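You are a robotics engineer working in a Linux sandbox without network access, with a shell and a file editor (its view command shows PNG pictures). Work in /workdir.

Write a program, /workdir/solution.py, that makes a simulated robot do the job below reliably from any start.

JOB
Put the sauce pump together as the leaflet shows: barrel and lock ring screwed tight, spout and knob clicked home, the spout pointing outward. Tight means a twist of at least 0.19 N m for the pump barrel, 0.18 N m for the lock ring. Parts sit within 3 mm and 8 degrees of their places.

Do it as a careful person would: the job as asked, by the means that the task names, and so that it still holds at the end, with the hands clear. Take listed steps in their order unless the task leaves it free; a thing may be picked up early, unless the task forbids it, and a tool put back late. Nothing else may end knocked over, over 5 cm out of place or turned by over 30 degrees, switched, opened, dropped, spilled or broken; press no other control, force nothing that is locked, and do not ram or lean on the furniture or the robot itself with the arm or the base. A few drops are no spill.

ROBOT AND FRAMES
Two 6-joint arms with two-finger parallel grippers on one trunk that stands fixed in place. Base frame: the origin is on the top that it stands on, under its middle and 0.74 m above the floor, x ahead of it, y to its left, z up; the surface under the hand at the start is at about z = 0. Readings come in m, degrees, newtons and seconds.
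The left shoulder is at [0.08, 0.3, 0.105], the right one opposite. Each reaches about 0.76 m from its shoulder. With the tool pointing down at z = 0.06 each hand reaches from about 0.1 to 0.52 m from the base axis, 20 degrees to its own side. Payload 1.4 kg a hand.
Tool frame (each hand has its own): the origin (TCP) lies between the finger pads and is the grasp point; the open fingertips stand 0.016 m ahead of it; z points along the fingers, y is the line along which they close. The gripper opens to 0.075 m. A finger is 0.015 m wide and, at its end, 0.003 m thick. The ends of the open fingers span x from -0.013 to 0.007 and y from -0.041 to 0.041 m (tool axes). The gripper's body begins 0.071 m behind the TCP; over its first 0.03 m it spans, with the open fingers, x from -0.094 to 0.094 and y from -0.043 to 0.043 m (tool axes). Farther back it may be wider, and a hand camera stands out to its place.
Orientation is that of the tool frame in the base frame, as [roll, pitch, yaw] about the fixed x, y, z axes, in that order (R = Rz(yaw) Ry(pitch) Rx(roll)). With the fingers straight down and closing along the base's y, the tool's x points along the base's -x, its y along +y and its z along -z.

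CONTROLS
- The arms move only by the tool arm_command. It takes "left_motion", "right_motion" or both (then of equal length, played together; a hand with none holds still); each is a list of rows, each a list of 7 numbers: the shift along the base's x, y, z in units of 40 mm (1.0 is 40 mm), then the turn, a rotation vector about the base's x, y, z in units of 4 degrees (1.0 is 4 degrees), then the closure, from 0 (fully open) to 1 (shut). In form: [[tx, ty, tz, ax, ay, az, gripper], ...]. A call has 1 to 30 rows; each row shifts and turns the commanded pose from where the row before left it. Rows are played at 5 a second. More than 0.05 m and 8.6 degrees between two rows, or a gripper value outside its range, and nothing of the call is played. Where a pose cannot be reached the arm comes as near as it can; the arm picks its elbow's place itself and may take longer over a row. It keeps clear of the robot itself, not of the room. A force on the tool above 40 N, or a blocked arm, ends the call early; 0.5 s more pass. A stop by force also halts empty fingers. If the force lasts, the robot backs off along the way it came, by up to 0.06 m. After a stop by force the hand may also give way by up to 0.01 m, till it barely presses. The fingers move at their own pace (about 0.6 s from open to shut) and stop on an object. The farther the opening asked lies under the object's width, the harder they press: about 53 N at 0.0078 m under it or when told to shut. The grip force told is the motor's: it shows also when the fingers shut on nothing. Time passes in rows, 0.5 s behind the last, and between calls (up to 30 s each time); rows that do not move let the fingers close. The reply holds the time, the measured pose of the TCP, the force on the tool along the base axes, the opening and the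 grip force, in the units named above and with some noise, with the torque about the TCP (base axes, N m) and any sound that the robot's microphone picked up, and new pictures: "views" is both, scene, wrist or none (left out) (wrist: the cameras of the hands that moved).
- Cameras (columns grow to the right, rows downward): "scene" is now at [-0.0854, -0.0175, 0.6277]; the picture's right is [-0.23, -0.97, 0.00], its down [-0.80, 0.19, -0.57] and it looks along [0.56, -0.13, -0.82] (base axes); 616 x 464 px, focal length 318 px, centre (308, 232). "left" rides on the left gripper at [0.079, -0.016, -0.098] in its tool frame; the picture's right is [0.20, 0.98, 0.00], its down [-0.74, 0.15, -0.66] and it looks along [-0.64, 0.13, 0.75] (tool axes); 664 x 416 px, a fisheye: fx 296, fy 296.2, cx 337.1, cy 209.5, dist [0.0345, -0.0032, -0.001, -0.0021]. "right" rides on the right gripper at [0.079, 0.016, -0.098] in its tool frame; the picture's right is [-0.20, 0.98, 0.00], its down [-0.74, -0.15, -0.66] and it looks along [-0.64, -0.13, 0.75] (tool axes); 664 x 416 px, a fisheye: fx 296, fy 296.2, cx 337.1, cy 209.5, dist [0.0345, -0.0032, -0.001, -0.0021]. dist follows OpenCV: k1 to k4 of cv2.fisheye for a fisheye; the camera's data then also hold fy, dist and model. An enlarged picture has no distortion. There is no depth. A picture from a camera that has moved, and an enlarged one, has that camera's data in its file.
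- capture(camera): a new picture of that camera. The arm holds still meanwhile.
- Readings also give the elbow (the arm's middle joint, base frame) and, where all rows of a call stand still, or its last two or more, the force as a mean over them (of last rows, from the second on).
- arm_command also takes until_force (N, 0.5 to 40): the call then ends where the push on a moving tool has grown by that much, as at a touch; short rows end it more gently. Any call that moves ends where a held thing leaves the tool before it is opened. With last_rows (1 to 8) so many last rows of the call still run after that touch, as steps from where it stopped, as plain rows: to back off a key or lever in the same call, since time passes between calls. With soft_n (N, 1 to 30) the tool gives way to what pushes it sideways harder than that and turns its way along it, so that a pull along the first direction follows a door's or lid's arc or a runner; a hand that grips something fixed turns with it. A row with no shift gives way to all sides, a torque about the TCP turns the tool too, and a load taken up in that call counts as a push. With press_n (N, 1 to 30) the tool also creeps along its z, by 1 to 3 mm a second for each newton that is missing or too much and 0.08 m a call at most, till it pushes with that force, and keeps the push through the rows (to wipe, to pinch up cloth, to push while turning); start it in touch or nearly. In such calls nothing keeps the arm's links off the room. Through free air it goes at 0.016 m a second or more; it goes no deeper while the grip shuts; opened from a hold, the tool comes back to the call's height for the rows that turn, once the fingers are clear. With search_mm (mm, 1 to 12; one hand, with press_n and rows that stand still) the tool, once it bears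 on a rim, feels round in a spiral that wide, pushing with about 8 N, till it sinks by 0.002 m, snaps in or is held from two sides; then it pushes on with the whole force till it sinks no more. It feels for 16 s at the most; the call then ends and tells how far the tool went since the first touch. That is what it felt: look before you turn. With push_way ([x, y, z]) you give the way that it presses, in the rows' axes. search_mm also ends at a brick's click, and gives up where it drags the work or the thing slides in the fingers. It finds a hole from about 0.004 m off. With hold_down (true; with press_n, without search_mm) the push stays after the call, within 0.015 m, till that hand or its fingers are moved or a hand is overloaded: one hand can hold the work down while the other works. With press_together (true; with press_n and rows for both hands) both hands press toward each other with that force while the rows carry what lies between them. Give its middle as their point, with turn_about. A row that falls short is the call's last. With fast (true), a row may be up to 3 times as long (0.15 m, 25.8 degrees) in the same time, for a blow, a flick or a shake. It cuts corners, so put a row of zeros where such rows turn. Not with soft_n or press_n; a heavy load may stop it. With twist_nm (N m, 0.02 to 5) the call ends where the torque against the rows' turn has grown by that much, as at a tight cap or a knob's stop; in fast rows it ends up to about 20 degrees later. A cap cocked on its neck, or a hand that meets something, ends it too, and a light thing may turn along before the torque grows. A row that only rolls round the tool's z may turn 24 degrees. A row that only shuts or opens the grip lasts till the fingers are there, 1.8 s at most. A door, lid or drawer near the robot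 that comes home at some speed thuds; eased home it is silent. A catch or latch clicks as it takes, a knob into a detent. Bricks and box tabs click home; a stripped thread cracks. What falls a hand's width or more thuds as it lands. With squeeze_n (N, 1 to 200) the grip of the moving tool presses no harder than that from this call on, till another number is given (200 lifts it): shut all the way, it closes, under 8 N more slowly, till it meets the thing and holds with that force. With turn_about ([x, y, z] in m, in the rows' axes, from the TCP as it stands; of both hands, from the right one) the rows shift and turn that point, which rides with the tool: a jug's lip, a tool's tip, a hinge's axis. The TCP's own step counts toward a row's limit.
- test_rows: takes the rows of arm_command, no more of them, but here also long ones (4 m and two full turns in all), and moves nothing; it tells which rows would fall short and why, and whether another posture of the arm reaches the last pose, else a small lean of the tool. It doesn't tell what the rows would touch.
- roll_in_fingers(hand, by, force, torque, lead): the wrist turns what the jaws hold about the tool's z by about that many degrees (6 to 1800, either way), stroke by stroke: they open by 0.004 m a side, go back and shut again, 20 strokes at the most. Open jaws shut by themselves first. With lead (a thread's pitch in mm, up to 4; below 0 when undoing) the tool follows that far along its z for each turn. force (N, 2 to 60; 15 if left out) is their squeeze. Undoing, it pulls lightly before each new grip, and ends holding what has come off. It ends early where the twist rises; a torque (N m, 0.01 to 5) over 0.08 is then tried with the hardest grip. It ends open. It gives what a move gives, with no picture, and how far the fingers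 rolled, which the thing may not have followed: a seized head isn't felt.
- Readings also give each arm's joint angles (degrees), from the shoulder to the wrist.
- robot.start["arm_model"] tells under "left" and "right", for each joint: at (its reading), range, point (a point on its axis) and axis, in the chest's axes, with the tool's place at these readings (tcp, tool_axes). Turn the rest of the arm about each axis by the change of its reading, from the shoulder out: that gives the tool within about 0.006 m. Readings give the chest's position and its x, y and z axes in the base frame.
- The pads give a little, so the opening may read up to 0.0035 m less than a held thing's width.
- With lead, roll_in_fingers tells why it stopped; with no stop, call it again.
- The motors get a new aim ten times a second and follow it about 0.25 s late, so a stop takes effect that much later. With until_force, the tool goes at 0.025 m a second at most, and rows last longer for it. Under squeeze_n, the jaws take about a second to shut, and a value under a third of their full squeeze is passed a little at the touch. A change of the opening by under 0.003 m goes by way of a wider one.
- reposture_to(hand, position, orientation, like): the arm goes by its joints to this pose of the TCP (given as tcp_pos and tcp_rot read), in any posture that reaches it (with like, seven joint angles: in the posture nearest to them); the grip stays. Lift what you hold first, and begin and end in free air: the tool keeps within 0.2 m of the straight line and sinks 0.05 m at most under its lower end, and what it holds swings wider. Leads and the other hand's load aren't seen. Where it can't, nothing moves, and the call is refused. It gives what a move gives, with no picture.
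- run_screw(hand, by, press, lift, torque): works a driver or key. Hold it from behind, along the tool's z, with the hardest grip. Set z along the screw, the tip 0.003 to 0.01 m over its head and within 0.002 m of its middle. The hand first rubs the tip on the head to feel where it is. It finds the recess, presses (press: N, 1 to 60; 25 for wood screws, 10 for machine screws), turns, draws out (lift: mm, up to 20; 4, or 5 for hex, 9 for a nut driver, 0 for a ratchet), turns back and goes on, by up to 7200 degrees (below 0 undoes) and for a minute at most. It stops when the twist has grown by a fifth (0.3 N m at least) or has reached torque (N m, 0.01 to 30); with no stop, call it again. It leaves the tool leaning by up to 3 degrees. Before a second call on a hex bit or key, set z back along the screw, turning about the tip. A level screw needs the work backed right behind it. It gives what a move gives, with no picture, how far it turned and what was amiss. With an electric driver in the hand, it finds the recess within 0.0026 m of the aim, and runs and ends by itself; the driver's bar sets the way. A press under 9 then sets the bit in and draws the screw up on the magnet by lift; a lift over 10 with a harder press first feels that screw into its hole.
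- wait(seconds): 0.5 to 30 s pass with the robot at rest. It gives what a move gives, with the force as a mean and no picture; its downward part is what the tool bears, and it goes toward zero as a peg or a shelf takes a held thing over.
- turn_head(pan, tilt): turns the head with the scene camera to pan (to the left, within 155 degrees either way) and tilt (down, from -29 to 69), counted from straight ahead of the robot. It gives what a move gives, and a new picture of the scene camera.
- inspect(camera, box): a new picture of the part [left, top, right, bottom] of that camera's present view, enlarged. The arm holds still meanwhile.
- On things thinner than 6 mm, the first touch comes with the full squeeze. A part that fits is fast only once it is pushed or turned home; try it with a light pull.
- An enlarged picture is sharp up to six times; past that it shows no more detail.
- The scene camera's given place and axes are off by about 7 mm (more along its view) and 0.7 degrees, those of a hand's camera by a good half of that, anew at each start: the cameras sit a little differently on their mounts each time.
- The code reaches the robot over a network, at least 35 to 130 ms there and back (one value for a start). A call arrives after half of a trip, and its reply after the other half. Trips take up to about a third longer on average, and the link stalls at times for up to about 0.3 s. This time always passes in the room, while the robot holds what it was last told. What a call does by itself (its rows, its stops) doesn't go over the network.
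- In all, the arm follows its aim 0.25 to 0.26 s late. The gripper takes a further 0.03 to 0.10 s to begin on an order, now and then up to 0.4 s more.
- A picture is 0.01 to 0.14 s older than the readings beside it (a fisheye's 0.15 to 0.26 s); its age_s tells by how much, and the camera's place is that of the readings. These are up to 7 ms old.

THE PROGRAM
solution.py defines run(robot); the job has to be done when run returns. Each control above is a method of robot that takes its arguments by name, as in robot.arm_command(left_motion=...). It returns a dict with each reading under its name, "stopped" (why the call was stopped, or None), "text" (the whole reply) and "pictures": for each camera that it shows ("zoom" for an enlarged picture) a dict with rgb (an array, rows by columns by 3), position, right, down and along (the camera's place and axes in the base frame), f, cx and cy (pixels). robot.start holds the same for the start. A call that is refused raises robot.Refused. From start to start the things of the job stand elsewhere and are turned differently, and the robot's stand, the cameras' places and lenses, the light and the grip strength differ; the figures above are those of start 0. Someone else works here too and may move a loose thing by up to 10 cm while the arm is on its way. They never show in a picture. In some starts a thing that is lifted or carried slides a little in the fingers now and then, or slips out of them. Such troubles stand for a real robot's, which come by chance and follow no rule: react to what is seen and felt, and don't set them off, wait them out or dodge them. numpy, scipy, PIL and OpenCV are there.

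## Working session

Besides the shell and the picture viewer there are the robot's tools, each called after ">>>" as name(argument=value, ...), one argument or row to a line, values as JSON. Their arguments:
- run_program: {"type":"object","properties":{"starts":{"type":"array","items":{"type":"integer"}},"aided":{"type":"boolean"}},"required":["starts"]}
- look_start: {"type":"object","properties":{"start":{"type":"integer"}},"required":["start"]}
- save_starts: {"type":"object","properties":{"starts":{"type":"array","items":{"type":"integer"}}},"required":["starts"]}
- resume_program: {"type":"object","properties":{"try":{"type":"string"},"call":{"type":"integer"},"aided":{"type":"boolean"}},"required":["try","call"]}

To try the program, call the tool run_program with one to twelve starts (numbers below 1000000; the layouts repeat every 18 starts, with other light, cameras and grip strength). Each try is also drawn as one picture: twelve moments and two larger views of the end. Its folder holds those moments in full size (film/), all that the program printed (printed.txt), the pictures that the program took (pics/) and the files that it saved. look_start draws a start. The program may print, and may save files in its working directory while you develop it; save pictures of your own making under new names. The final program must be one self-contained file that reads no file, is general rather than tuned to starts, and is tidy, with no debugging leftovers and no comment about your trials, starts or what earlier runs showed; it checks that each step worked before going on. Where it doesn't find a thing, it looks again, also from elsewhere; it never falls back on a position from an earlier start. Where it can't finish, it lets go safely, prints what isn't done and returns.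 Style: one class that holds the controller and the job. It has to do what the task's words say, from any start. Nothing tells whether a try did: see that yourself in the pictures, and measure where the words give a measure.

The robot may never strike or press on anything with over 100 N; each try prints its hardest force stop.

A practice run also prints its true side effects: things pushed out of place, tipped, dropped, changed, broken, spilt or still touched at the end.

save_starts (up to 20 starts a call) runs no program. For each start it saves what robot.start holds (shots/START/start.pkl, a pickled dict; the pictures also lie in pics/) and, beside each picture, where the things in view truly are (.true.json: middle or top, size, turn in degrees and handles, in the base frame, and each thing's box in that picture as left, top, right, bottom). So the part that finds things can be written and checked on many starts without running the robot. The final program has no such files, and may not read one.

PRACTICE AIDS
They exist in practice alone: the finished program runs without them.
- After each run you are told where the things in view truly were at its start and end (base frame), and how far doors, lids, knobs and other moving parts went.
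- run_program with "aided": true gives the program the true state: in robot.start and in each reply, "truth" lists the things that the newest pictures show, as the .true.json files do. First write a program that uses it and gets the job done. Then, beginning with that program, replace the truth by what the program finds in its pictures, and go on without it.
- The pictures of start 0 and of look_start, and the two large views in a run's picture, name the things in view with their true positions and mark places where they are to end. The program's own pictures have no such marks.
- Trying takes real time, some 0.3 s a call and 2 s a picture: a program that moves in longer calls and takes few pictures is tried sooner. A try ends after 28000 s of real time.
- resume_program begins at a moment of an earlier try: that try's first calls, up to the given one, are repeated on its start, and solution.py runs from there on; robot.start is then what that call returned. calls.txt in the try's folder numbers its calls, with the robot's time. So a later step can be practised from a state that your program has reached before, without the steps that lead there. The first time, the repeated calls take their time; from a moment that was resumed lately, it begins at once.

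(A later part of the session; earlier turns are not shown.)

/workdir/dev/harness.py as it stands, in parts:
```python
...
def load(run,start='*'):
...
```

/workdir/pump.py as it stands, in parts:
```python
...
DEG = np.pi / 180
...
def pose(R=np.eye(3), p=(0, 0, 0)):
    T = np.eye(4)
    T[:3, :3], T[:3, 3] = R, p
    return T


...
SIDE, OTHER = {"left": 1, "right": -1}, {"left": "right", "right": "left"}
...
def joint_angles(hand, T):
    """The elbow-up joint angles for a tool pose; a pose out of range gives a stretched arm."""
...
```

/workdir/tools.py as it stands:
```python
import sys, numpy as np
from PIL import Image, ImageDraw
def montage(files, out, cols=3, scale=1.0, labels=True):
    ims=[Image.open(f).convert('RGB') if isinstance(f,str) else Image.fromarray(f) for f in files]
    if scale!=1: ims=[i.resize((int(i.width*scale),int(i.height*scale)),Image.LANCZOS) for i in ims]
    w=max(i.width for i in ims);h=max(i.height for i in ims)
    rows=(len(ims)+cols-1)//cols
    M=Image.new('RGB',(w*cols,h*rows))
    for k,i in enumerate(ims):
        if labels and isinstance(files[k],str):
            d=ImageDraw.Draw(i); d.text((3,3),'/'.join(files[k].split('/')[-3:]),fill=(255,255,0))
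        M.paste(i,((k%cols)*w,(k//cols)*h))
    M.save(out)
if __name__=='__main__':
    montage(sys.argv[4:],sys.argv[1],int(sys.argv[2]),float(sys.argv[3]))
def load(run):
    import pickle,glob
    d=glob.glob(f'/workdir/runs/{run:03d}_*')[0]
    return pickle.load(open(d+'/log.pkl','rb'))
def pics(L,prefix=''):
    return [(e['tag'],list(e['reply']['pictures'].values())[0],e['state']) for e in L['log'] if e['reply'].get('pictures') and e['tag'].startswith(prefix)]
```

```bash
cd /workdir && grep -n "TROUBLE\|## check" runs/037_start8/log.txt | cut -c1-200; awk '/checkpoint large_ball/,/checkpoint barrel/' runs/037_start8/log.txt | grep -v "find " | cut -c1-200
```

```text
1:[0] ## checkpoint survey clock 0.0 cpu 1
16:[18] ## checkpoint calibrate_left clock 16.8 cpu 26
17:[59] ## checkpoint calibrate_right clock 186.7 cpu 49
18:[100] ## checkpoint lay_foot clock 288.1 cpu 59
57:[220] ## checkpoint large_ball clock 579.0 cpu 79
74:[262] TROUBLE the pump is not where it was ['install', 'insert', 'insert', 'align', 'fit_pump', 'fit_pump']
106:[326] ## checkpoint small_ball clock 810.8 cpu 137
144:[430] TROUBLE the small ball cannot be lined up with its seat ['install', 'insert', 'insert', 'align']
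179:[505] ## checkpoint barrel clock 1220.3 cpu 209
231:[656] ## checkpoint spring clock 1558.6 cpu 226
246:[694] ## checkpoint plunger clock 1631.1 cpu 232
262:[726] ## checkpoint gasket clock 1700.2 cpu 239
278:[757] ## checkpoint lid clock 1765.7 cpu 245
295:[789] ## checkpoint spout clock 1839.7 cpu 253
314:[822] ## checkpoint ring clock 1919.3 cpu 260
337:[867] TROUBLE something is in the way of the left hand ['install', 'screw', 'screw', 'stroke', 'regrip', 'regrip', 'settle']
354:[896] TROUBLE something is in the way of the left hand ['install', 'screw', 'screw', 'stroke', 'regrip', 'regrip', 'settle']
371:[925] TROUBLE something is in the way of the left hand ['install', 'screw', 'screw', 'stroke', 'regrip', 'regrip', 'settle']
388:[954] TROUBLE something is in the way of the left hand ['install', 'screw', 'screw', 'stroke', 'regrip', 'regrip', 'settle']
405:[983] TROUBLE something is in the way of the left hand ['install', 'screw', 'screw', 'stroke', 'regrip', 'regrip', 'settle']
406:[986] ## checkpoint end clock 2361.5 cpu 395
[220] ## checkpoint large_ball clock 579.0 cpu 79
[225]   LOOK [200.64 -42.06  30.  ] 0.03 from [-13.8   -7.25 132.73]
[225] PICK ring right tilt 0 merit 2.8 at [ 411.74 -116.98]
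[229]   fit ring 0.66 at [ 411.02 -117.06   -0.  ] d [-0.73 -0.08 -0.  ] w [-0. -0. -0.]
[237]   fit ring 0.58 at [ 410.62 -117.11   28.97] d [0.12 0.34 0.74] w [ 0.03 -0.04  0.  ]
[237] BRING merit 2.9 to [390. -90.   0.] q [31.29 42.55 70.19 70.59 -0.2   1.25]
[240]   fit ring 0.58 at [390.83 -90.47  32.79] d [0.04 0.09 0.09] w [ 0.15 -0.18  0.  ]
[247]   fit ring 0.65 at [389.05 -89.75  -0.  ] d [-0.95  0.25 -0.  ] w [-0.  0. -0.]
[247] PICK large ball right tilt 0 merit 2.6 at [ 398.03 -148.28]
[251]   fit large ball 0.76 at [ 397.77 -149.58    0.  ] d [-0.26 -1.3  -0.  ] w [ 0. -0. -0.]
[259]   fit large ball 0.58 at [ 398.05 -150.28   28.99] d [ 0.02  0.65 -0.41] w [0.01 0.01 0.01]
[259] BRING merit 1.8 to [200.64 -42.06  29.5 ] q [ 58.89  18.01 100.79  64.28  -0.77  -1.33]
[262]   fit large ball 0.69 at [200.65 -42.31  63.61] d [ 0.02  0.12 -0.1 ] w [-0.  0.  0.]
[262]   pump 0.09 at [197.8  -43.51  -0.11] 90.2 d [-2.83 -1.45 -0.11] w [-0.    0.01 -0.  ]
[262]   pump 0.05 at [197.6  -48.37   0.  ] 75.0 d [-3.04 -6.3   0.  ] w [ -0.    -0.   -15.19]
[262]   pump 0.08 at [197.59 -45.12   0.  ] 73.2 d [-3.05 -3.06 -0.  ] w [-0.    0.   -1.95]
[262]   pump 0.08 at [196.92 -33.94   0.  ] 99.6 d [-3.72  8.12  0.  ] w [ 0.   -0.   -5.61]
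[262] TROUBLE the pump is not where it was ['install', 'insert', 'insert', 'align', 'fit_pump', 'fit_pump']
[262] BRING merit 2.6 to [ 397.77 -149.58    0.  ] q [ 28.    34.27  84.22  64.91  -0.09 -47.04]
[265]   fit large ball 0.56 at [ 396.93 -148.58   28.51] d [-0.02  0.01 -0.05] w [-0.01  0.    0.  ]
[272]   fit large ball 0.75 at [ 396.42 -150.14   -0.  ] d [-1.35 -0.57 -0.  ] w [ 0. -0.  0.]
[287]   fit spout 0.73 at [ 407.66 -216.53    3.98] d [ 0.28  0.43 -0.02] w [-0.25  0.1  -0.75]
[288]   pump 0.68 at [253.33 -39.5    0.  ] 91.7 d [-0.05 -0.05  0.  ] w [ 0.   -0.   -0.23]
[293]   LOOK [253.33 -39.5   30.  ] 0.03 from [-14.11   6.7  136.72]
[293] PICK large ball right tilt 0 merit 1.8 at [ 397.21 -150.12]
[297]   fit large ball 0.72 at [ 396.06 -150.2     0.  ] d [-1.16 -0.09 -0.  ] w [ 0. -0.  0.]
[304]   fit large ball 0.51 at [ 395.65 -149.71   30.3 ] d [-0.14  0.06 -0.68] w [-0.03  0.01  0.  ]
[304] BRING merit 1.6 to [253.33 -39.5   29.5 ] q [50.72 24.88 91.33 66.97 -0.63  3.98]
[307]   fit large ball 0.62 at [253.71 -39.43  60.67] d [ 0.96  0.57 -1.78] w [-0.02  0.   -0.01]
[307]   pump 0.72 at [252.07 -39.69   0.1 ] 91.6 d [-1.25 -0.19  0.1 ] w [ 0.01  0.02 -0.06]
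[312]   fit large ball 0.68 at [252.76 -39.61  31.26] d [ 0.06  0.09 -0.3 ] w [-0.01  0.01  0.  ]
[312]   pump 0.69 at [252.76 -39.92   0.18] 91.5 d [-0.57 -0.42  0.18] w [ 0.02  0.02 -0.23]
[315]   aligned [-0.05  0.47  1.33] lean 0.4
[316] LOWER large ball True [-1.22  0.36  1.88]  p [250.42 -40.57  51.86] F [-0.28, 0.05, 0.45] M [0.0, 0.03, 0.01] w 17.6
[322]   LOOK [252.77 -39.93  30.18] 0.03 from [-12.58  -4.19 133.59]
[325]   pump 0.67 at [253.34 -39.5    0.  ] 91.7 d [0.01 0.01 0.  ] w [ 0.   -0.   -0.01]
[326]   T: valve foot [253. -14.  22.] y92.0 t0 z[ 0. 44.] | large ball [253. -39.  28.] y-109.0 t125 z[13. 42.]
[326] ## checkpoint small_ball clock 810.8 cpu 137
[331]   LOOK [251.63  18.48  45.  ] 0.03 from [-15.01  15.34 140.15]
[338]   LOOK [ 454. -110.    0.] 0.08 from [-147.13   54.93  215.88]
[345]   LOOK [326.  22.   0.] 0.08 from [-56.01 -59.78 263.3 ]
[349]   LOOK [334. -82.   0.] 0.08 from [-93.1   84.84 234.06]
[353]   LOOK [144.  -6.   0.] 0.08 from [  8.69  90.89 262.93]
[357]   LOOK [450. 152.   0.] 0.08 from [ 14.7  126.07 238.88]
[364]   LOOK [ 216. -124.    0.] 0.08 from [ 39.09 -68.06 253.64]
[369]   LOOK [ 346. -152.    0.] 0.08 from [  17.34 -114.91  241.22]
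[376]   LOOK [364.  60.   0.] 0.08 from [ 25.59  80.04 257.89]
[380]   LOOK [408. 280.   0.] 0.08 from [-31.78  84.66 260.89]
[386]   LOOK [ 462. -206.    0.] 0.08 from [-118.07  -11.3   238.44]
[393]   LOOK [206.  82.   0.] 0.08 from [ -6.26  84.42 257.18]
[393] PICK small ball left tilt 0 merit 2.7 at [227.73 103.51]
[397]   fit small ball 0.71 at [227.19 103.92  -0.  ] d [-0.54  0.41 -0.  ] w [-0. -0.  0.]
[404]   fit small ball 0.74 at [227.23 104.36  24.38] d [ 0.24  0.51 -1.77] w [0.02 0.07 0.02]
[404] BRING merit 1.8 to [251.63  18.48  44.5 ] q [-57.09  22.06  90.68  62.01   3.93  -0.25]
[407]   fit small ball 0.75 at [253.07  18.21  72.24] d [ 0.   -0.02  0.42] w [-0.05 -0.03 -0.  ]
[407]   pump 0.70 at [252.3  -39.7    0.03] 91.4 d [-0.78 -0.21  0.04] w [ 0.01  0.02 -0.24]
[412]   fit small ball 0.55 at [248.4   22.46  44.75] d [-2.3   3.71 -2.93] w [1.52 0.95 0.  ]
[412]   pump 0.70 at [253.53 -39.46   0.23] 91.6 d [0.3  0.07 0.2 ] w [-0.03  0.01 -0.11]
[417]   fit small ball 0.54 at [246.81  23.97  38.33] d [ -5.33   5.6  -10.  ] w [1.68 1.59 0.12]
[417]   pump 0.65 at [253.67 -39.44   0.15] 91.6 d [0.39 0.08 0.13] w [-0.02  0.01 -0.05]
[422]   fit small ball 0.53 at [246.43  23.94  39.62] d [-5.44  5.53 -8.46] w [1.5  1.99 0.46]
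[422]   pump 0.68 at [253.2  -39.42   0.13] 91.5 d [0.02 0.09 0.12] w [-0.02  0.01 -0.15]
[427]   fit small ball 0.52 at [246.54  23.52  40.74] d [-5.38  4.5  -6.36] w [1.22 2.37 0.81]
[427]   pump 0.70 at [253.21 -39.82   0.29] 91.5 d [ 0.05 -0.28  0.25] w [-0.04  0.   -0.17]
[430] TROUBLE the small ball cannot be lined up with its seat ['install', 'insert', 'insert', 'align']
[430] BRING merit 2.7 to [227.19 103.92  -0.  ] q [-41.5    0.27 127.96  46.78   3.95 -72.98]
[433]   fit small ball 0.10 at [215.71  98.79  30.23] d [-10.78  -5.84   1.16] w [-4.28  7.88  0.25]
[440]   fit small ball 0.57 at [242.58 117.95  -0.  ] d [15.39 14.03  0.  ] w [-0.  0. -0.]
[455]   fit spout 0.73 at [ 407.67 -216.54    3.98] d [ 0.25  0.44 -0.02] w [-0.25  0.1  -0.73]
[456]   pump 0.67 at [253.34 -39.5    0.  ] 91.7 d [ 0.   -0.03  0.  ] w [ 0.   -0.   -0.12]
[461]   LOOK [251.63  18.47  45.  ] 0.03 from [-22.92 -12.81 142.36]
[461] PICK small ball left tilt 0 merit 1.8 at [242.5  118.37]
[466]   fit small ball 0.67 at [243.67 119.36  -0.  ] d [ 1.17  0.99 -0.  ] w [-0.  0.  0.]
[473]   fit small ball 0.93 at [243.55 119.    25.92] d [-0.37 -1.19  0.41] w [-0.3   0.09 -0.  ]
[473] BRING merit 1.5 to [251.63  18.47  44.5 ] q [-57.09  22.06  90.68  62.01   3.93  -0.26]
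[476]   fit small ball 0.76 at [251.99  19.24  71.18] d [ 0.09 -0.1  -0.05] w [-0.02 -0.01  0.  ]
[476]   pump 0.71 at [252.28 -39.56   0.02] 91.5 d [-0.79 -0.06  0.03] w [ 0.01  0.02 -0.25]
[481]   fit small ball 0.58 at [252.62  17.06  44.21] d [ 1.26 -1.6  -3.13] w [0.06 0.01 0.02]
[481]   pump 0.71 at [253.29 -39.01  -0.11] 91.6 d [ 0.05  0.47 -0.08] w [ 0.03  0.02 -0.09]
[486]   fit small ball 0.70 at [252.91  17.66  46.32] d [ 1.11 -0.9  -1.73] w [ 0.01 -0.12  0.07]
[486]   pump 0.71 at [253.46 -39.11   0.12] 91.6 d [0.24 0.4  0.12] w [-0.01  0.02 -0.1 ]
[491]   fit small ball 0.61 at [251.1   19.36  47.2 ] d [ 0.08 -0.01 -0.12] w [ 0.02 -0.01  0.01]
[491]   pump 0.71 at [253.04 -39.55   0.1 ] 91.5 d [-0.1  -0.03  0.09] w [-0.01  0.01 -0.19]
[494]   aligned [-0.79  0.13  0.09] lean 0.1
[495] LOWER small ball True [-0.67  0.35 -0.11]  p [247.45  22.98  66.85] F [0.39, -0.62, 0.57] M [0.02, 0.01, 0.0] w 11.9
[501]   LOOK [251.52  18.44  45.09] 0.03 from [ 17.77  17.72 142.27]
[504]   pump 0.67 at [253.35 -39.51   0.  ] 91.7 d [ 0. -0.  0.] w [ 0. -0.  0.]
[505]   T: valve foot [253. -14.  22.] y92.0 t0 z[ 0. 44.] | small ball [252.  19.  25.] y83.0 t15 z[16. 33.]
[505] ## checkpoint barrel clock 1220.3 cpu 209
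```

```bash
cd /workdir && awk '/checkpoint ring/,/checkpoint end/' runs/037_start8/log.txt | grep -v "find " | cut -c1-260 | head -50
```

```text
[822] ## checkpoint ring clock 1919.3 cpu 260
[822] PICK ring right tilt 20 merit 3.0 at [390.55 -89.91]
[827]   fit ring 0.59 at [389.24 -90.13  -0.  ] d [-1.32 -0.21 -0.  ] w [-0.  0. -0.]
[835]   fit ring 0.64 at [389.94 -88.51  28.13] d [ 0.46  0.45 -1.03] w [-0.02  0.05  0.  ]
[835] BRING merit 2.5 to [252.76 -38.27 114.  ] q [51.37  3.76 98.33 61.08  0.54  3.39]
[838]   fit ring 0.59 at [251.76 -39.36 176.97] d [-0.1  -0.04 -0.  ] w [-0.13  0.14  0.  ]
[838]   pump 0.82 at [252.69 -37.96   0.23] 93.0 d [-0.1   0.23  0.23] w [ 0.03 -0.01 -0.07]
[843]   fit ring 0.60 at [252.95 -38.21 153.48] d [-0.03 -0.02  0.04] w [ 0.03 -0.02  0.  ]
[843]   pump 0.77 at [253.   -38.35   0.17] 93.0 d [ 0.23 -0.15  0.17] w [ 0.03 -0.01 -0.12]
[846]   aligned [-0.23 -0.12  0.38] lean 0.3
[847]    ! {'until_force': 6} ["right joints allow a turn about the tool's z of: [120.0, -120.0]", "stopped in row 27 (right hand): the force on the tool changed by as much as was asked; the commanded pose now lies on the row's line, as far along as "]
[848]    ! {'press_n': 5, 'search_mm': 3, 'push_way': [0.0, 0.0, -1.0]} ["right joints allow a turn about the tool's z of: [120.0, -130.0]", 'the right tool went since the first touch: [-0.0002, -0.0002, -0.0001]']
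[849]    ! {'until_force': 6} ["right joints allow a turn about the tool's z of: [120.0, -130.0]", "stopped in row 2 (right hand): the force on the tool changed by as much as was asked; the commanded pose now lies on the row's line, as far along as t"]
[850]    ! {'press_n': 5, 'search_mm': 3, 'push_way': [0.0, 0.0, -1.0]} ["right joints allow a turn about the tool's z of: [120.0, -130.0]", 'the right tool went since the first touch: [-0.0016, 0.0009, -0.0051]']
[851] LOWER ring True [-1.57  0.53 -1.42]  p [247.72 -41.98 133.73] F [1.16, -0.56, 3.24] M [0.26, 0.1, 0.06] w 49.0
[860]   pump 0.65 at [250.85 -36.46   0.13] 93.4 d [-1.71  1.74  0.13] w [0.03 0.1  0.32]
[860]   fit ring 0.60 at [250.85 -36.6  114.07] d [-0.2  -0.07 -0.06] w [ 0. -0. -0.]
[862]    ! {'until_force': 15} ["left joints allow a turn about the tool's z of: [30.0, -30.0]", "stopped in row 6 (left hand): the force on the tool changed by as much as was asked; the commanded pose now lies on the row's line, as far along as th"]
[863]    ! {'until_force': 15} ["left joints allow a turn about the tool's z of: [60.0, -30.0]", "stopped in row 4 (left hand): the force on the tool changed by as much as was asked; the commanded pose now lies on the row's line, as far along as th"]
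[864]    ! {'until_force': 15} ["left joints allow a turn about the tool's z of: [210.0, -30.0]", "stopped in row 4 (left hand): the force on the tool changed by as much as was asked; the commanded pose now lies on the row's line, as far along as th"]
[865]    ! {'until_force': 15} ["left joints allow a turn about the tool's z of: [210.0, -30.0]", "stopped in row 4 (left hand): the force on the tool changed by as much as was asked; the commanded pose now lies on the row's line, as far along as th"]
[866]    ! {'until_force': 15} ["left joints allow a turn about the tool's z of: [200.0, -30.0]", "stopped in row 4 (left hand): the force on the tool changed by as much as was asked; the commanded pose now lies on the row's line, as far along as th"]
[867]    ! {'until_force': 15} ["left joints allow a turn about the tool's z of: [210.0, -30.0]", "stopped in row 4 (left hand): the force on the tool changed by as much as was asked; the commanded pose now lies on the row's line, as far along as th"]
[867] TROUBLE something is in the way of the left hand ['install', 'screw', 'screw', 'stroke', 'regrip', 'regrip', 'settle']
[884]   pump 0.64 at [252.52 -38.44  -0.  ] 93.3 d [ 0.14  0.01 -0.  ] w [0.   0.   0.09]
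[884]   fit plunger 0.64 at [252.51 -38.47  65.99] d [-0.01 -0.03 -0.01] w [-0.04  0.17  0.  ]
[884]   fit lid 0.89 at [252.9  -38.86  93.98] d [ 0.37 -0.42 -0.02] w [ 0.01  0.08 -0.11]
[884]   fit spout 0.73 at [249.18  19.57  32.02] d [0.   0.11 0.02] w [-0.09  0.05  0.38]
[889]   pump 0.69 at [251.18 -37.     0.13] 93.4 d [-1.15  1.35  0.13] w [0.05 0.1  0.11]
[889]   fit ring 0.61 at [251.18 -37.07 114.11] d [-0.2   0.03  0.03] w [ 0. -0. -0.]
[891]    ! {'until_force': 15} ["left joints allow a turn about the tool's z of: [60.0, -30.0]", "stopped in row 6 (left hand): the force on the tool changed by as much as was asked; the commanded pose now lies on the row's line, as far along as th"]
[892]    ! {'until_force': 15} ["left joints allow a turn about the tool's z of: [200.0, -30.0]", "stopped in row 4 (left hand): the force on the tool changed by as much as was asked; the commanded pose now lies on the row's line, as far along as th"]
[893]    ! {'until_force': 15} ["left joints allow a turn about the tool's z of: [210.0, -30.0]", "stopped in row 4 (left hand): the force on the tool changed by as much as was asked; the commanded pose now lies on the row's line, as far along as th"]
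[894]    ! {'until_force': 15} ["left joints allow a turn about the tool's z of: [210.0, -30.0]", "stopped in row 4 (left hand): the force on the tool changed by as much as was asked; the commanded pose now lies on the row's line, as far along as th"]
[895]    ! {'until_force': 15} ["left joints allow a turn about the tool's z of: [210.0, -30.0]", "stopped in row 4 (left hand): the force on the tool changed by as much as was asked; the commanded pose now lies on the row's line, as far along as th"]
[896]    ! {'until_force': 15} ["left joints allow a turn about the tool's z of: [210.0, -30.0]", "stopped in row 4 (left hand): the force on the tool changed by as much as was asked; the commanded pose now lies on the row's line, as far along as th"]
[896] TROUBLE something is in the way of the left hand ['install', 'screw', 'screw', 'stroke', 'regrip', 'regrip', 'settle']
[913]   pump 0.65 at [252.45 -38.54  -0.  ] 93.3 d [ 0.13  0.04 -0.  ] w [0.   0.   0.07]
[913]   fit plunger 0.64 at [252.45 -38.56  65.99] d [-0.01 -0.03 -0.01] w [-0.06  0.28  0.  ]
[913]   fit lid 0.89 at [252.89 -38.95  94.  ] d [ 0.43 -0.41 -0.  ] w [ 0.02  0.08 -0.09]
[913]   fit spout 0.72 at [249.13  19.47  32.02] d [0.01 0.1  0.02] w [-0.11  0.07  0.33]
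[918]   pump 0.70 at [250.5  -37.13   0.13] 93.3 d [-1.77  1.32  0.13] w [0.04 0.1  0.01]
[918]   fit ring 0.59 at [250.5  -37.21 114.24] d [-0.19  0.    0.13] w [ 0. -0. -0.]
[920]    ! {'until_force': 15} ["left joints allow a turn about the tool's z of: [60.0, -30.0]", "stopped in row 6 (left hand): the force on the tool changed by as much as was asked; the commanded pose now lies on the row's line, as far along as th"]
[921]    ! {'until_force': 15} ["left joints allow a turn about the tool's z of: [200.0, -30.0]", "stopped in row 4 (left hand): the force on the tool changed by as much as was asked; the commanded pose now lies on the row's line, as far along as th"]
[922]    ! {'until_force': 15} ["left joints allow a turn about the tool's z of: [200.0, -30.0]", "stopped in row 4 (left hand): the force on the tool changed by as much as was asked; the commanded pose now lies on the row's line, as far along as th"]
[923]    ! {'until_force': 15} ["left joints allow a turn about the tool's z of: [210.0, -30.0]", "stopped in row 4 (left hand): the force on the tool changed by as much as was asked; the commanded pose now lies on the row's line, as far along as th"]
[924]    ! {'until_force': 15} ["left joints allow a turn about the tool's z of: [210.0, -30.0]", "stopped in row 4 (left hand): the force on the tool changed by as much as was asked; the commanded pose now lies on the row's line, as far along as th"]
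[925]    ! {'until_force': 15} ["left joints allow a turn about the tool's z of: [210.0, -30.0]", "stopped in row 4 (left hand): the force on the tool changed by as much as was asked; the commanded pose now lies on the row's line, as far along as th"]
[925] TROUBLE something is in the way of the left hand ['install', 'screw', 'screw', 'stroke', 'regrip', 'regrip', 'settle']
```

```bash
cd /workdir && cat > dev/calls.py <<'E'
import sys
sys.path[:0]=['/workdir','/workdir/dev']
from pump import *
from harness import *
np.set_printoptions(precision=1,suppress=True,linewidth=220)
run,start,a,b=map(int,sys.argv[1:5]);L=load(run,start)
for e in L['log']:
    if a<=e['n']<=b:
        k=e['args'];h='left' if 'left_motion' in k else 'right' if 'right_motion' in k else None
        if not h: print(e['n'],e['name'],k);continue
        m=np.array(k[h+'_motion']);r=e['reply']
        print(e['n'],h[0],len(m),'rows',m[:,:3].sum(0)*40,m[:,3:6].sum(0)*4,{a:b for a,b in k.items() if 'motion' not in a and a!='push_way'},'t',r['clock'],'p',np.array(r[h+'_tcp_pos'])*1e3,'F',r[h+'_force'],'w',round(r[h+'_width']*1e3,1),'q',r[h+'_joint angles'],str(r['stopped'])[:40])
E
python3 dev/calls.py 37 8 855 868; rm -f tmp/a.png; python3 tools.py tmp/a.png 4 0.55 runs/037_start8/pump_0860.jpg runs/037_start8/pump_0412.jpg runs/037_start8/pump_0417.jpg runs/037_start8/pump_0481.jpg runs/037_start8/fit_0407* runs/037_start8/fit_0412* runs/037_start8/fit_0417* runs/037_start8/fit_0433*
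```

```text
855 r 30 rows [ -71.4 -549.5   41.9] [  -0.4   -3.4 -117.7] {} t 2019.5 p [ 178.4 -609.2  234.2] F [-1.9, 2.5, -1.9] w 65.0 q [-69.0, 6.8, 0.0, 72.2, 78.6, 90.3, 0.5] None
856 r 10 rows [-206.8  -16.8   11.9] [ -1.3  -0.1 -35.3] {} t 2022.2 p [ -26.5 -625.9  247.3] F [-0.2, 1.4, -2.7] w 65.0 q [-104.9, 8.2, 0.0, 67.5, 80.4, 90.0, 0.1] None
857 l 30 rows [ 495.3 -257.3  111.1] [  5.2   2.1 -80.7] {} t 2032.8 p [471.6 370.8 357.3] F [0.8, 1.1, 1.8] w 62.8 q [-8.9, 21.3, 0.0, 29.8, 81.8, 97.5, 21.3] None
858 l 25 rows [-228.3 -423.6 -182.1] [  1.   40.7 -23.5] {} t 2038.6 p [248.1 -63.5 175.3] F [-0.3, -0.7, -0.3] w 62.8 q [57.0, 26.7, 0.0, 59.9, 84.7, 91.0, 78.4] None
859 l 2 rows [0. 0. 0.] [0. 0. 0.] {} t 2039.7 p [248.1 -63.5 175.3] F [-0.3, -0.3, 0.5] w 62.8 q [57.0, 26.7, 0.0, 59.9, 84.7, 91.0, 78.4] None
860 inspect {'camera': 'left', 'box': [255, 27, 496, 262]}
861 l 2 rows [-9.1 10.4 -0.2] [1.9 1.3 0. ] {} t 2042.7 p [239.2 -53.1 172.3] F [2.5, -3.3, 1.1] w 62.8 q [57.2, 24.8, 0.0, 63.4, 84.9, 90.8, 78.5] None
862 l 6 rows [ -0.5  -0.1 -28.2] [0.5 0.3 0.2] {'until_force': 15} t 2044.9 p [232.8 -45.5 158.3] F [0.7, -0.1, 1.1] w 62.6 q [57.4, 23.7, 0.0, 68.0, 83.6, 90.8, 79.1] stopped in row 6 (left hand): the force 
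863 l 4 rows [  5.9  -7.7 -14.2] [-1.3 -1.  -0.2] {'until_force': 15} t 2046.4 p [231.5 -44.9 158.2] F [0.3, 0.9, 2.9] w 62.6 q [57.2, 23.3, 0.0, 68.9, 83.1, 90.3, 78.9] stopped in row 4 (left hand): the force 
864 l 4 rows [  7.2  -8.3 -14.1] [-1.  -1.4 -0.1] {'until_force': 15} t 2047.9 p [230.2 -43.9 157.9] F [1.9, -0.2, 4.9] w 62.6 q [57.5, 21.9, 0.0, 70.8, 81.6, 90.6, 79.0] stopped in row 4 (left hand): the force 
865 l 4 rows [  8.5  -9.3 -13.8] [-0.3 -0.7 -0. ] {'until_force': 15} t 2049.5 p [229.7 -43.8 157.9] F [2.2, -1.3, 5.3] w 62.6 q [57.6, 21.5, 0.0, 71.3, 81.2, 90.8, 78.7] stopped in row 4 (left hand): the force 
866 l 4 rows [  9.   -9.4 -13.8] [-0.2 -0.3  0.3] {'until_force': 15} t 2051.2 p [229.7 -43.9 157.7] F [1.7, 0.2, 4.8] w 62.6 q [57.4, 21.8, 0.0, 71.1, 81.3, 90.3, 78.4] stopped in row 4 (left hand): the force 
867 l 4 rows [  9.   -9.3 -13.6] [-0.1 -0.8  0.5] {'until_force': 15} t 2052.9 p [229.5 -44.  158. ] F [2.6, -1.4, 7.3] w 62.6 q [57.5, 21.7, 0.0, 71.2, 81.3, 90.3, 78.6] stopped in row 4 (left hand): the force 
868 l 4 rows [ 0.2  0.1 17. ] [-0. -0.  0.] {} t 2054.4 p [230.4 -43.7 174.1] F [-0.7, 0.0, -1.3] w 62.8 q [57.6, 22.0, 0.0, 66.8, 84.7, 90.9, 78.9] None
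```

View /workdir/tmp/a.png

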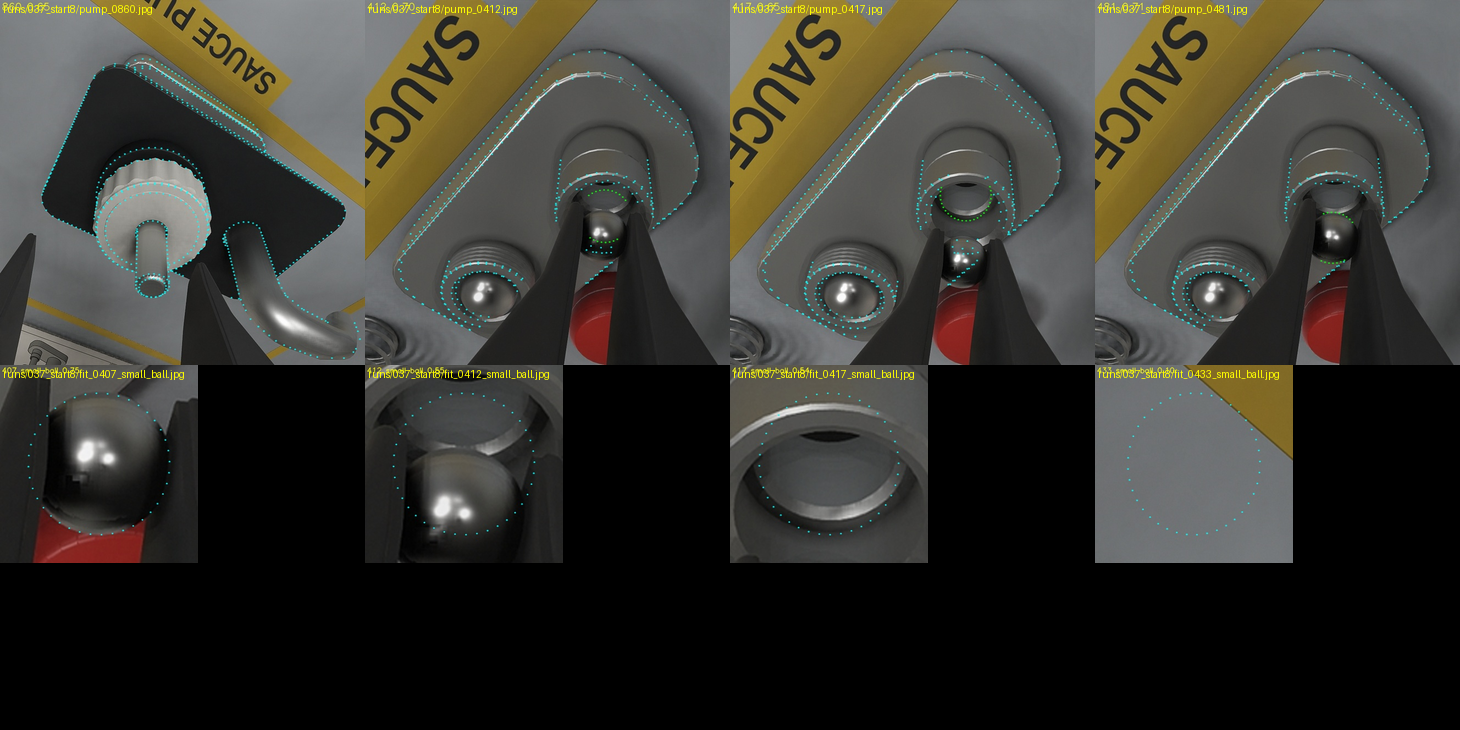

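```bash
cd /workdir && python3 - <<'E'
import sys,glob,pickle
sys.path[:0]=['/workdir','/workdir/dev']
from pump import *
np.set_printoptions(precision=1,suppress=True,linewidth=220)
for s in (6,7,8,9,11,12,13,15,16,17):
    L=pickle.load(open(f'runs/037_start{s}/log.pkl','rb'))
    for h in SIDE:
        Q=np.array([e['reply'][h+'_joint angles'] for e in L['log'] if h+'_joint angles' in e['reply']])
        R=[e['reply'] for e in L['log'] if h+'_joint angles' in e['reply']]
        q=np.array([joint_angles(h,pose(Rotation.from_euler('xyz',r[h+'_tcp_rot'],degrees=True).as_matrix(),r[h+'_tcp_pos'])) for r in R])/DEG
        print(s,h[0],'max j4',np.sort(Q[:,4])[-4:],'mine',np.sort(q[:,3])[-1].round(1),'j2',Q[:,1].min(),'j3',Q[:,3].min(),Q[:,3].max(),'j6',Q[:,6].min(),Q[:,6].max())
    if s in(6,8): print([j['range'] for j in L['start']['arm_model']['left']['joints']] if isinstance(L['start']['arm_model']['left'],dict) and 'joints' in L['start']['arm_model']['left'] else L['start']['arm_model']['left'])
E
sed -n '/checkpoint lay_foot/,$p' runs/037_start15/log.txt | grep -v "find \|fit spout" | cut -c1-170 | head -70
```

```text
6 l max j4 [85.3 85.5 85.5 87.3] mine 87.3 j2 -33.1 j3 36.7 131.2 j6 -98.0 86.8
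6 r max j4 [86.9 86.9 87.5 87.6] mine 87.6 j2 -33.3 j3 35.6 136.4 j6 -92.1 98.3
{'at': [0.27, 24.96, 0.0, 72.66, 82.43, 89.84, 0.39], 'range': [[-148.0, 173.0], [-88.0, 118.0], [0.0, 0.0], [2.0, 175.0], [-88.0, 88.0], [2.0, 178.0], [-118.0, 118.0]], 'point': [[0.06, 0.3, -0.0409], [0.08, 0.2999, 0.0], [0.08, 0.2999, 0.0], [0.1914, 0.2994, 0.2394], [0.4422, 0.2982, 0.2664], [0.4816, 0.298, 0.1923], [0.4421, 0.2981, 0.1571]], 'axis': [[0.0, 0.0, -1.0], [0.0047, 1.0, 0.0], [0.0, 0.0, 0.0], [0.0047, 1.0, 0.0], [0.0047, 1.0, 0.0], [1.0, -0.0047, -0.0008], [0.0008, 0.0028, 1.0]], 'slides': [False, False, False, False, False, False, False], 'tcp': [0.398, 0.2977, 0.0261], 'tool_axes': [[-1.0, -0.0021, 0.0008], [-0.0021, 1.0, -0.0028], [-0.0008, -0.0028, -1.0]]}
7 l max j4 [85.4 85.4 85.7 87.6] mine 87.6 j2 -32.6 j3 42.9 135.3 j6 -91.6 86.6
7 r max j4 [86.5 86.5 86.5 87.7] mine 87.7 j2 -33.7 j3 31.6 147.6 j6 -91.5 111.3
8 l max j4 [85.3 85.4 85.4 87.5] mine 87.6 j2 -33.3 j3 28.2 135.1 j6 -93.2 102.3
8 r max j4 [87.6 87.8 87.8 87.8] mine 87.9 j2 -33.4 j3 48.9 135.3 j6 -91.2 86.7
{'at': [0.23, 24.63, 0.0, 78.27, 76.65, 89.91, 0.39], 'range': [[-148.0, 173.0], [-88.0, 118.0], [0.0, 0.0], [2.0, 175.0], [-88.0, 88.0], [2.0, 178.0], [-118.0, 118.0]], 'point': [[0.06, 0.3, -0.0409], [0.08, 0.2999, 0.0], [0.08, 0.2999, 0.0], [0.19, 0.2994, 0.24], [0.4422, 0.2984, 0.2438], [0.4823, 0.2983, 0.1701], [0.4431, 0.2984, 0.1345]], 'axis': [[0.0, 0.0, -1.0], [0.0041, 1.0, 0.0], [0.0, 0.0, 0.0], [0.0041, 1.0, 0.0], [0.0041, 1.0, 0.0], [1.0, -0.0041, 0.0079], [-0.0079, 0.0016, 1.0]], 'slides': [False, False, False, False, False, False, False], 'tcp': [0.4001, 0.298, 0.0032], 'tool_axes': [[-1.0, -0.0027, -0.0079], [-0.0027, 1.0, -0.0016], [0.0079, -0.0016, -1.0]]}
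9 l max j4 [87.1 87.1 87.2 87.6] mine 87.6 j2 -33.5 j3 38.9 132.4 j6 -93.6 86.7
9 r max j4 [87.6 87.7 87.8 88.2] mine 88.1 j2 -33.1 j3 24.2 138.2 j6 -99.8 113.1
11 l max j4 [87.6 87.6 87.7 87.8] mine 87.9 j2 -32.9 j3 30.9 136.0 j6 -92.8 88.7
11 r max j4 [87.6 87.7 87.7 87.7] mine 87.8 j2 -37.1 j3 50.5 151.9 j6 -100.2 100.8
12 l max j4 [87.6 87.7 87.8 88.1] mine 88.2 j2 -36.2 j3 41.4 143.9 j6 -99.0 86.5
12 r max j4 [83.5 83.9 85.4 87.2] mine 87.2 j2 -32.9 j3 59.1 148.6 j6 -91.2 88.7
13 l max j4 [85.3 85.5 86.5 87.4] mine 87.4 j2 -33.3 j3 58.9 136.1 j6 -91.4 86.7
13 r max j4 [87.6 87.6 87.6 87.8] mine 87.8 j2 -33.1 j3 29.4 148.4 j6 -91.2 97.9
15 l max j4 [85.8 85.8 85.8 87.5] mine 87.6 j2 -33.1 j3 67.8 135.4 j6 -91.0 86.5
15 r max j4 [85.9 85.9 86.  87.5] mine 87.5 j2 -33.1 j3 41.3 144.3 j6 -94.3 87.2
16 l max j4 [85.5 85.5 87.  87.6] mine 87.6 j2 -33.0 j3 60.0 140.9 j6 -97.3 86.5
16 r max j4 [86.5 86.5 86.6 87.4] mine 87.5 j2 -36.6 j3 37.1 151.4 j6 -91.7 95.2
17 l max j4 [87.6 87.6 87.6 87.8] mine 87.8 j2 -33.3 j3 32.5 139.8 j6 -97.3 107.0
17 r max j4 [87.1 87.3 87.3 87.6] mine 87.6 j2 -33.7 j3 30.7 143.6 j6 -91.4 92.5
[101] ## checkpoint lay_foot clock 226.6 cpu 78
[106]   LOOK [ 328. -148.    0.] 0.08 from [-73.34 -25.83 259.21]
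[110]   LOOK [150.  -8.   0.] 0.08 from [-73.85 -30.87 261.3 ]
[114]   LOOK [ 446. -180.    0.] 0.08 from [-120.05  -20.22  241.37]
[118]   LOOK [302.  42.   0.] 0.08 from [  -5.17 -123.51  240.12]
[122]   LOOK [246. -46.   0.] 0.08 from [ 42.5  -65.52 259.1 ]
[122]   LOOK [ 120. -388.    0.] 0.08 None
[126]   LOOK [ 438. -420.    0.] 0.08 from [-110.71   49.77  243.82]
[130]   LOOK [442.  68.   0.] 0.08 from [-127.27 -100.13  217.15]
[137]   LOOK [156. 102.   0.] 0.08 from [-70.9  -37.53 261.33]
[144]   LOOK [482. -58.   0.] 0.08 from [ -72.26 -146.37  216.95]
[148]   LOOK [338. -44.   0.] 0.08 from [-120.23    9.96  241.68]
[152]   LOOK [ 346. -346.    0.] 0.08 from [-71.82  26.89 259.43]
[156]   LOOK [88.  0.  0.] 0.08 from [150.94 -56.53 217.05]
[160]   LOOK [ 410. -218.    0.] 0.08 from [-11.17 -78.13 260.84]
[164]   LOOK [ 126. -500.    0.] 0.08 from [-76.31   2.2  257.72]
[164] PICK foot right tilt 0 merit 3.0 at [ 367.09 -207.87]
[168]   fit foot 0.62 at [ 366.8  -206.95    0.  ] d [-0.29  0.92  0.  ] w [ 0.   -0.    0.24]
[175]   fit foot 0.70 at [ 369.74 -206.93   52.68] d [-0.13  0.05  0.56] w [ 0.05  0.09 -0.08]
[175] BRING merit 2.6 to [220.   0.   0.] q [ 68.83  31.86  87.36  58.55   2.05 -24.54]
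[178]   fit foot 0.69 at [217.25   5.31  49.15] d [ 0.05  0.07 -6.68] w [1.59 0.06 0.29]
[181]    ! {'until_force': 8} ["right joints allow a turn about the tool's z of: [150.0, -90.0]", "stopped in row 6 (right hand): the force on the tool changed by as much
[184]   fit foot 0.66 at [220.42   1.     0.  ] d [0.42 1.   0.  ] w [ 0.   -0.    0.02]
[187]   pump 0.69 at [219.84   1.3    0.  ] 90.4 d [-0.57  0.3   0.  ] w [0.   0.   0.19]
[187] ## checkpoint large_ball clock 430.8 cpu 92
[192]   LOOK [219.84   1.3   30.  ] 0.03 from [-18.85   1.33 142.16]
[192] PICK small ball right tilt 0 merit 3.0 at [ 200.12 -154.4 ]
[196]   fit small ball 0.81 at [ 200.18 -154.11    0.  ] d [ 0.06  0.29 -0.  ] w [-0.  0.  0.]
[203]   fit small ball 0.52 at [ 200.1  -154.15   25.  ] d [ 0.16  0.21 -0.3 ] w [ 0.04 -0.03  0.  ]
[203] BRING merit 3.0 to [ 300. -120.    0.] q [ 38.21  18.75 106.99  52.24   2.08   4.83]
[206]   fit small ball 0.35 at [ 300.66 -121.38   24.59] d [-0.17 -0.13 -0.25] w [-0.04  0.07 -0.  ]
[212]   fit small ball 0.74 at [ 297.8  -120.05   -0.  ] d [-2.2  -0.05 -0.  ] w [ 0. -0.  0.]
[212] PICK ring right tilt 0 merit 3.0 at [ 287.23 -179.82]
[216]   fit ring 0.72 at [ 286.62 -179.4     0.  ] d [-0.61  0.42  0.  ] w [-0. -0. -0.]
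[224]   fit ring 0.54 at [ 285.21 -180.03   31.43] d [-0.21 -0.14  0.32] w [-0.12  0.19 -0.  ]
[224] BRING merit 3.0 to [ 300. -180.    0.] q [ 29.2   12.12 115.41  50.53   2.13  -4.17]
[227]   fit ring 0.53 at [ 300.34 -179.25   31.41] d [-0.07 -0.03  0.06] w [-0.06  0.05  0.  ]
[233]   fit ring 0.69 at [ 301.12 -179.66    0.  ] d [1.12 0.34 0.  ] w [-0. -0. -0.]
[233] PICK second collar right tilt 0 merit 2.8 at [ 137.26 -422.41]
[238]   fit second collar 0.82 at [ 136.64 -422.55    0.  ] d [-0.62 -0.14  0.  ] w [-0.  0.  0.]
[245]   fit second collar 0.85 at [ 136.4  -422.32   22.5 ] d [0.02 0.57 0.09] w [-0.6   0.16 -0.01]
[245] BRING merit 3.0 to [ 240. -120.    0.] q [ 47.58   9.93 118.27  49.83   2.06  -0.8 ]
[249]   fit second collar 0.85 at [ 240.16 -117.69   23.2 ] d [-0.    0.    0.09] w [ 0.12 -0.12  0.  ]
[256]   fit second collar 0.88 at [ 239.92 -121.34    0.  ] d [-0.08 -1.34  0.  ] w [ 0. -0. -0.]
[256] TROUBLE no hand gets at the large ball ['install', 'insert', 'insert', 'fetch', 'unblock']
[272]   pump 0.69 at [219.82   1.31   0.  ] 90.3 d [-0.05  0.04  0.  ] w [ 0.    0.   -0.25]
[277]   LOOK [219.82   1.31  30.  ] 0.03 from [  3.94 -17.   140.84]
[277] PICK ring right tilt 10 merit 2.7 at [ 301.84 -179.54]
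[281]   fit ring 0.70 at [ 301.45 -179.7    -0.  ] d [-0.38 -0.16 -0.  ] w [-0.  0. -0.]
[288]   fit ring 0.59 at [ 301.7  -180.1    28.79] d [-0.36 -0.22 -0.33] w [ 0.01 -0.02 -0.  ]
[288] BRING merit 2.6 to [ 330. -180.    0.] q [ 26.3    8.12 119.01  40.86   1.35  -6.99]
[291]   fit ring 0.58 at [ 330.51 -179.58   31.96] d [ 0.03 -0.03 -0.12] w [-0.03  0.07 -0.  ]
[297]   fit ring 0.72 at [ 329.54 -179.47    0.  ] d [-0.46  0.53  0.  ] w [ 0. -0. -0.]
[297] PICK second collar right tilt 0 merit 2.6 at [ 240.05 -121.22]
[301]   fit second collar 0.91 at [ 240.08 -121.02   -0.  ] d [0.03 0.2  0.  ] w [ 0. -0. -0.]
[308]   fit second collar 0.83 at [ 239.97 -121.78   21.65] d [-0.08 -0.16 -0.19] w [ 0.08 -0.08 -0.  ]
[308] BRING merit 2.8 to [ 240. -150.    0.] q [ 43.25   5.61 123.27  49.2    2.08  -5.12]
[311]   fit second collar 0.83 at [ 240.   -149.15   22.8 ] d [ 0.05  0.01 -0.06] w [ 0.02 -0.04 -0.  ]
[317]   fit second collar 0.91 at [ 239.13 -150.72   -0.  ] d [-0.87 -0.72 -0.  ] w [ 0. -0.  0.]
[317] PICK second collar right tilt 10 merit 2.9 at [ 239.13 -150.72]
[321]   fit second collar 0.88 at [ 238.46 -151.71    0.  ] d [-0.67 -0.99  0.  ] w [-0. -0.  0.]
[329]   fit second collar 0.87 at [ 239.36 -152.01   23.75] d [0.15 0.02 0.31] w [ 0.18 -0.32 -0.  ]
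[329] BRING merit 2.3 to [ 240. -150.    0.] q [ 39.85  15.24 114.39  58.39   0.48   6.32]
[332]   fit second collar 0.87 at [ 240.69 -150.42   23.44] d [ 0.   -0.    0.02] w [ 0.04 -0.08 -0.  ]
[339]   fit second collar 0.88 at [ 239.4  -149.87    0.  ] d [-0.6   0.13  0.  ] w [-0. -0.  0.]
[339] TROUBLE no hand gets at the large ball ['install', 'insert', 'insert', 'fetch', 'unblock']
[355]   pump 0.69 at [219.82   1.31   0.  ] 90.3 d [-0.04  0.04  0.  ] w [ 0.    0.   -0.33]
[360]   LOOK [219.82   1.31  30.  ] 0.03 from [-16.6    4.62 140.94]
[360] PICK second collar right tilt 10 merit 2.1 at [ 240.57 -149.61]
[364]   fit second collar 0.88 at [ 239.14 -149.78    0.  ] d [-1.44 -0.17  0.  ] w [-0. -0.  0.]
```

```bash
cd /workdir && awk '/checkpoint spring/,/checkpoint plunger/' runs/037_start11/log.txt | grep -v "find [^s]\|find s[tem]" | cut -c1-220; grep -n "TROUBLE\|find \(lid\|foot\)" runs/037_start9/log.txt runs/037_start13/log.txt | cut -c1-150
```

```text
[363] ## checkpoint spring clock 872.4 cpu 99
[368]   LOOK [158.34 -39.82 118.  ] 0.03 from [  1.12 -16.98 134.96]
[368] PICK spring left tilt 15 merit 3.0 at [396.23 106.09]
[375]   fit spring 0.46 at [396.03 106.02  -0.  ] d [-0.2  -0.07 -0.  ] w [-0.    0.    6.53]
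[382]   fit spring 0.52 at [395.9  106.33  31.14] d [ 0.16 -0.06 -0.24] w [0.42 1.   0.  ]
[382] BRING merit 2.6 to [158.34 -39.82 103.  ] q [-73.57  12.67  85.58  65.84   0.48  -4.41]
[383]    ! {} ["left joints allow a turn about the tool's z of: [130.0, -110.0]", 'heard: thud', 'stopped in row 12 (left hand): the held thing left the tool; the commanded pose is now the measured one']
[383] TROUBLE the spring slipped out of the fingers ['install', 'insert', 'insert', 'hover_load', 'hover_load', 'hover', 'travel', 'play']
[399]   fit spout 0.78 at [ 372.77 -231.11    4.02] d [0.38 0.   0.02] w [-0.06  0.26  0.09]
[399]   find spring 0.43 [363.4   48.37] 72
[400]   pump 0.70 at [158.37 -39.89   0.  ] 111.2 d [ 0.03 -0.11  0.  ] w [ 0.    0.   -0.11]
[405]   LOOK [158.37 -39.89 118.  ] 0.03 from [-15.59   5.45 136.79]
[405] PICK spring right tilt 10 merit 2.9 at [363.4   48.37]
[409]   fit spring 0.50 at [361.07  47.76   0.  ] d [-2.33 -0.6  -0.  ] w [ 0.   -0.   12.74]
[417]   fit spring 0.59 at [361.13  48.51  32.94] d [0.05 0.05 0.04] w [-0.4   0.21  0.  ]
[417] BRING merit 1.9 to [158.37 -39.89 103.  ] q [69.51  1.2  98.26 68.97  1.13  1.76]
[420]   fit spring 0.63 at [157.88 -39.85 135.49] d [-0.15 -0.35  0.27] w [ 0.72 -0.28 -0.  ]
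[420]   pump 0.66 at [158.03 -39.66   0.15] 111.3 d [-0.26  0.21  0.15] w [0.01 0.04 0.08]
[425]   fit spring 0.62 at [158.85 -39.87 120.3 ] d [-0.12 -0.23  0.2 ] w [-0.71  0.34  0.01]
[425]   pump 0.65 at [158.88 -40.05   0.17] 111.1 d [ 0.59 -0.21  0.17] w [ 0.02  0.04 -0.11]
[428]   aligned [ 0.68  0.32 -0.25] lean 0.2
[429] LOWER spring True [ 0.42 -0.34  0.74]  p [158.56 -42.34 137.9 ] F [0.48, 1.24, 0.81] M [-0.02, 0.02, 0.02] w 27.7
[435]   LOOK [158.95 -40.1  118.17] 0.03 from [-15.95  -7.62 136.88]
[438]   pump 0.71 at [158.36 -39.82   0.  ] 111.2 d [-0.01  0.07  0.  ] w [-0.    0.    0.03]
[439]   T: valve foot [149. -16.  22.] y111.0 t0 z[ 0. 44.] | return spring [159. -40.  48.] y167.0 t0 z[30. 66.]
[439] ## checkpoint plunger clock 1055.9 cpu 144
runs/037_start9/log.txt:2:[18]   find lid 0.87 [379.73   6.51] -96
runs/037_start9/log.txt:6:[18]   find foot 0.64 [210.58  -5.16] 36
runs/037_start9/log.txt:157:[454] TROUBLE the lid is not where it was ['install', 'insert', 'insert', 'fetch', 'pick', 'pick']
runs/037_start9/log.txt:158:[469]   find lid 0.85 [308.27  47.39] -92
runs/037_start13/log.txt:2:[18]   find lid 0.89 [445.26  16.52] 123
runs/037_start13/log.txt:6:[18]   find foot 0.74 [ 177.89 -215.12] 110
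runs/037_start13/log.txt:21:[105] TROUBLE the foot is not where it was ['lay_foot', 'fetch', 'pick', 'pick']
runs/037_start13/log.txt:22:[120]   find lid 0.89 [445.26  16.52] 123
runs/037_start13/log.txt:26:[120]   find foot 0.75 [ 162.94 -117.42] 108
runs/037_start13/log.txt:76:[235] TROUBLE the small ball cannot be lined up with its seat ['install', 'insert', 'insert', 'align']
runs/037_start13/log.txt:80:[259]   find lid 0.89 [445.26  16.51] 123
```

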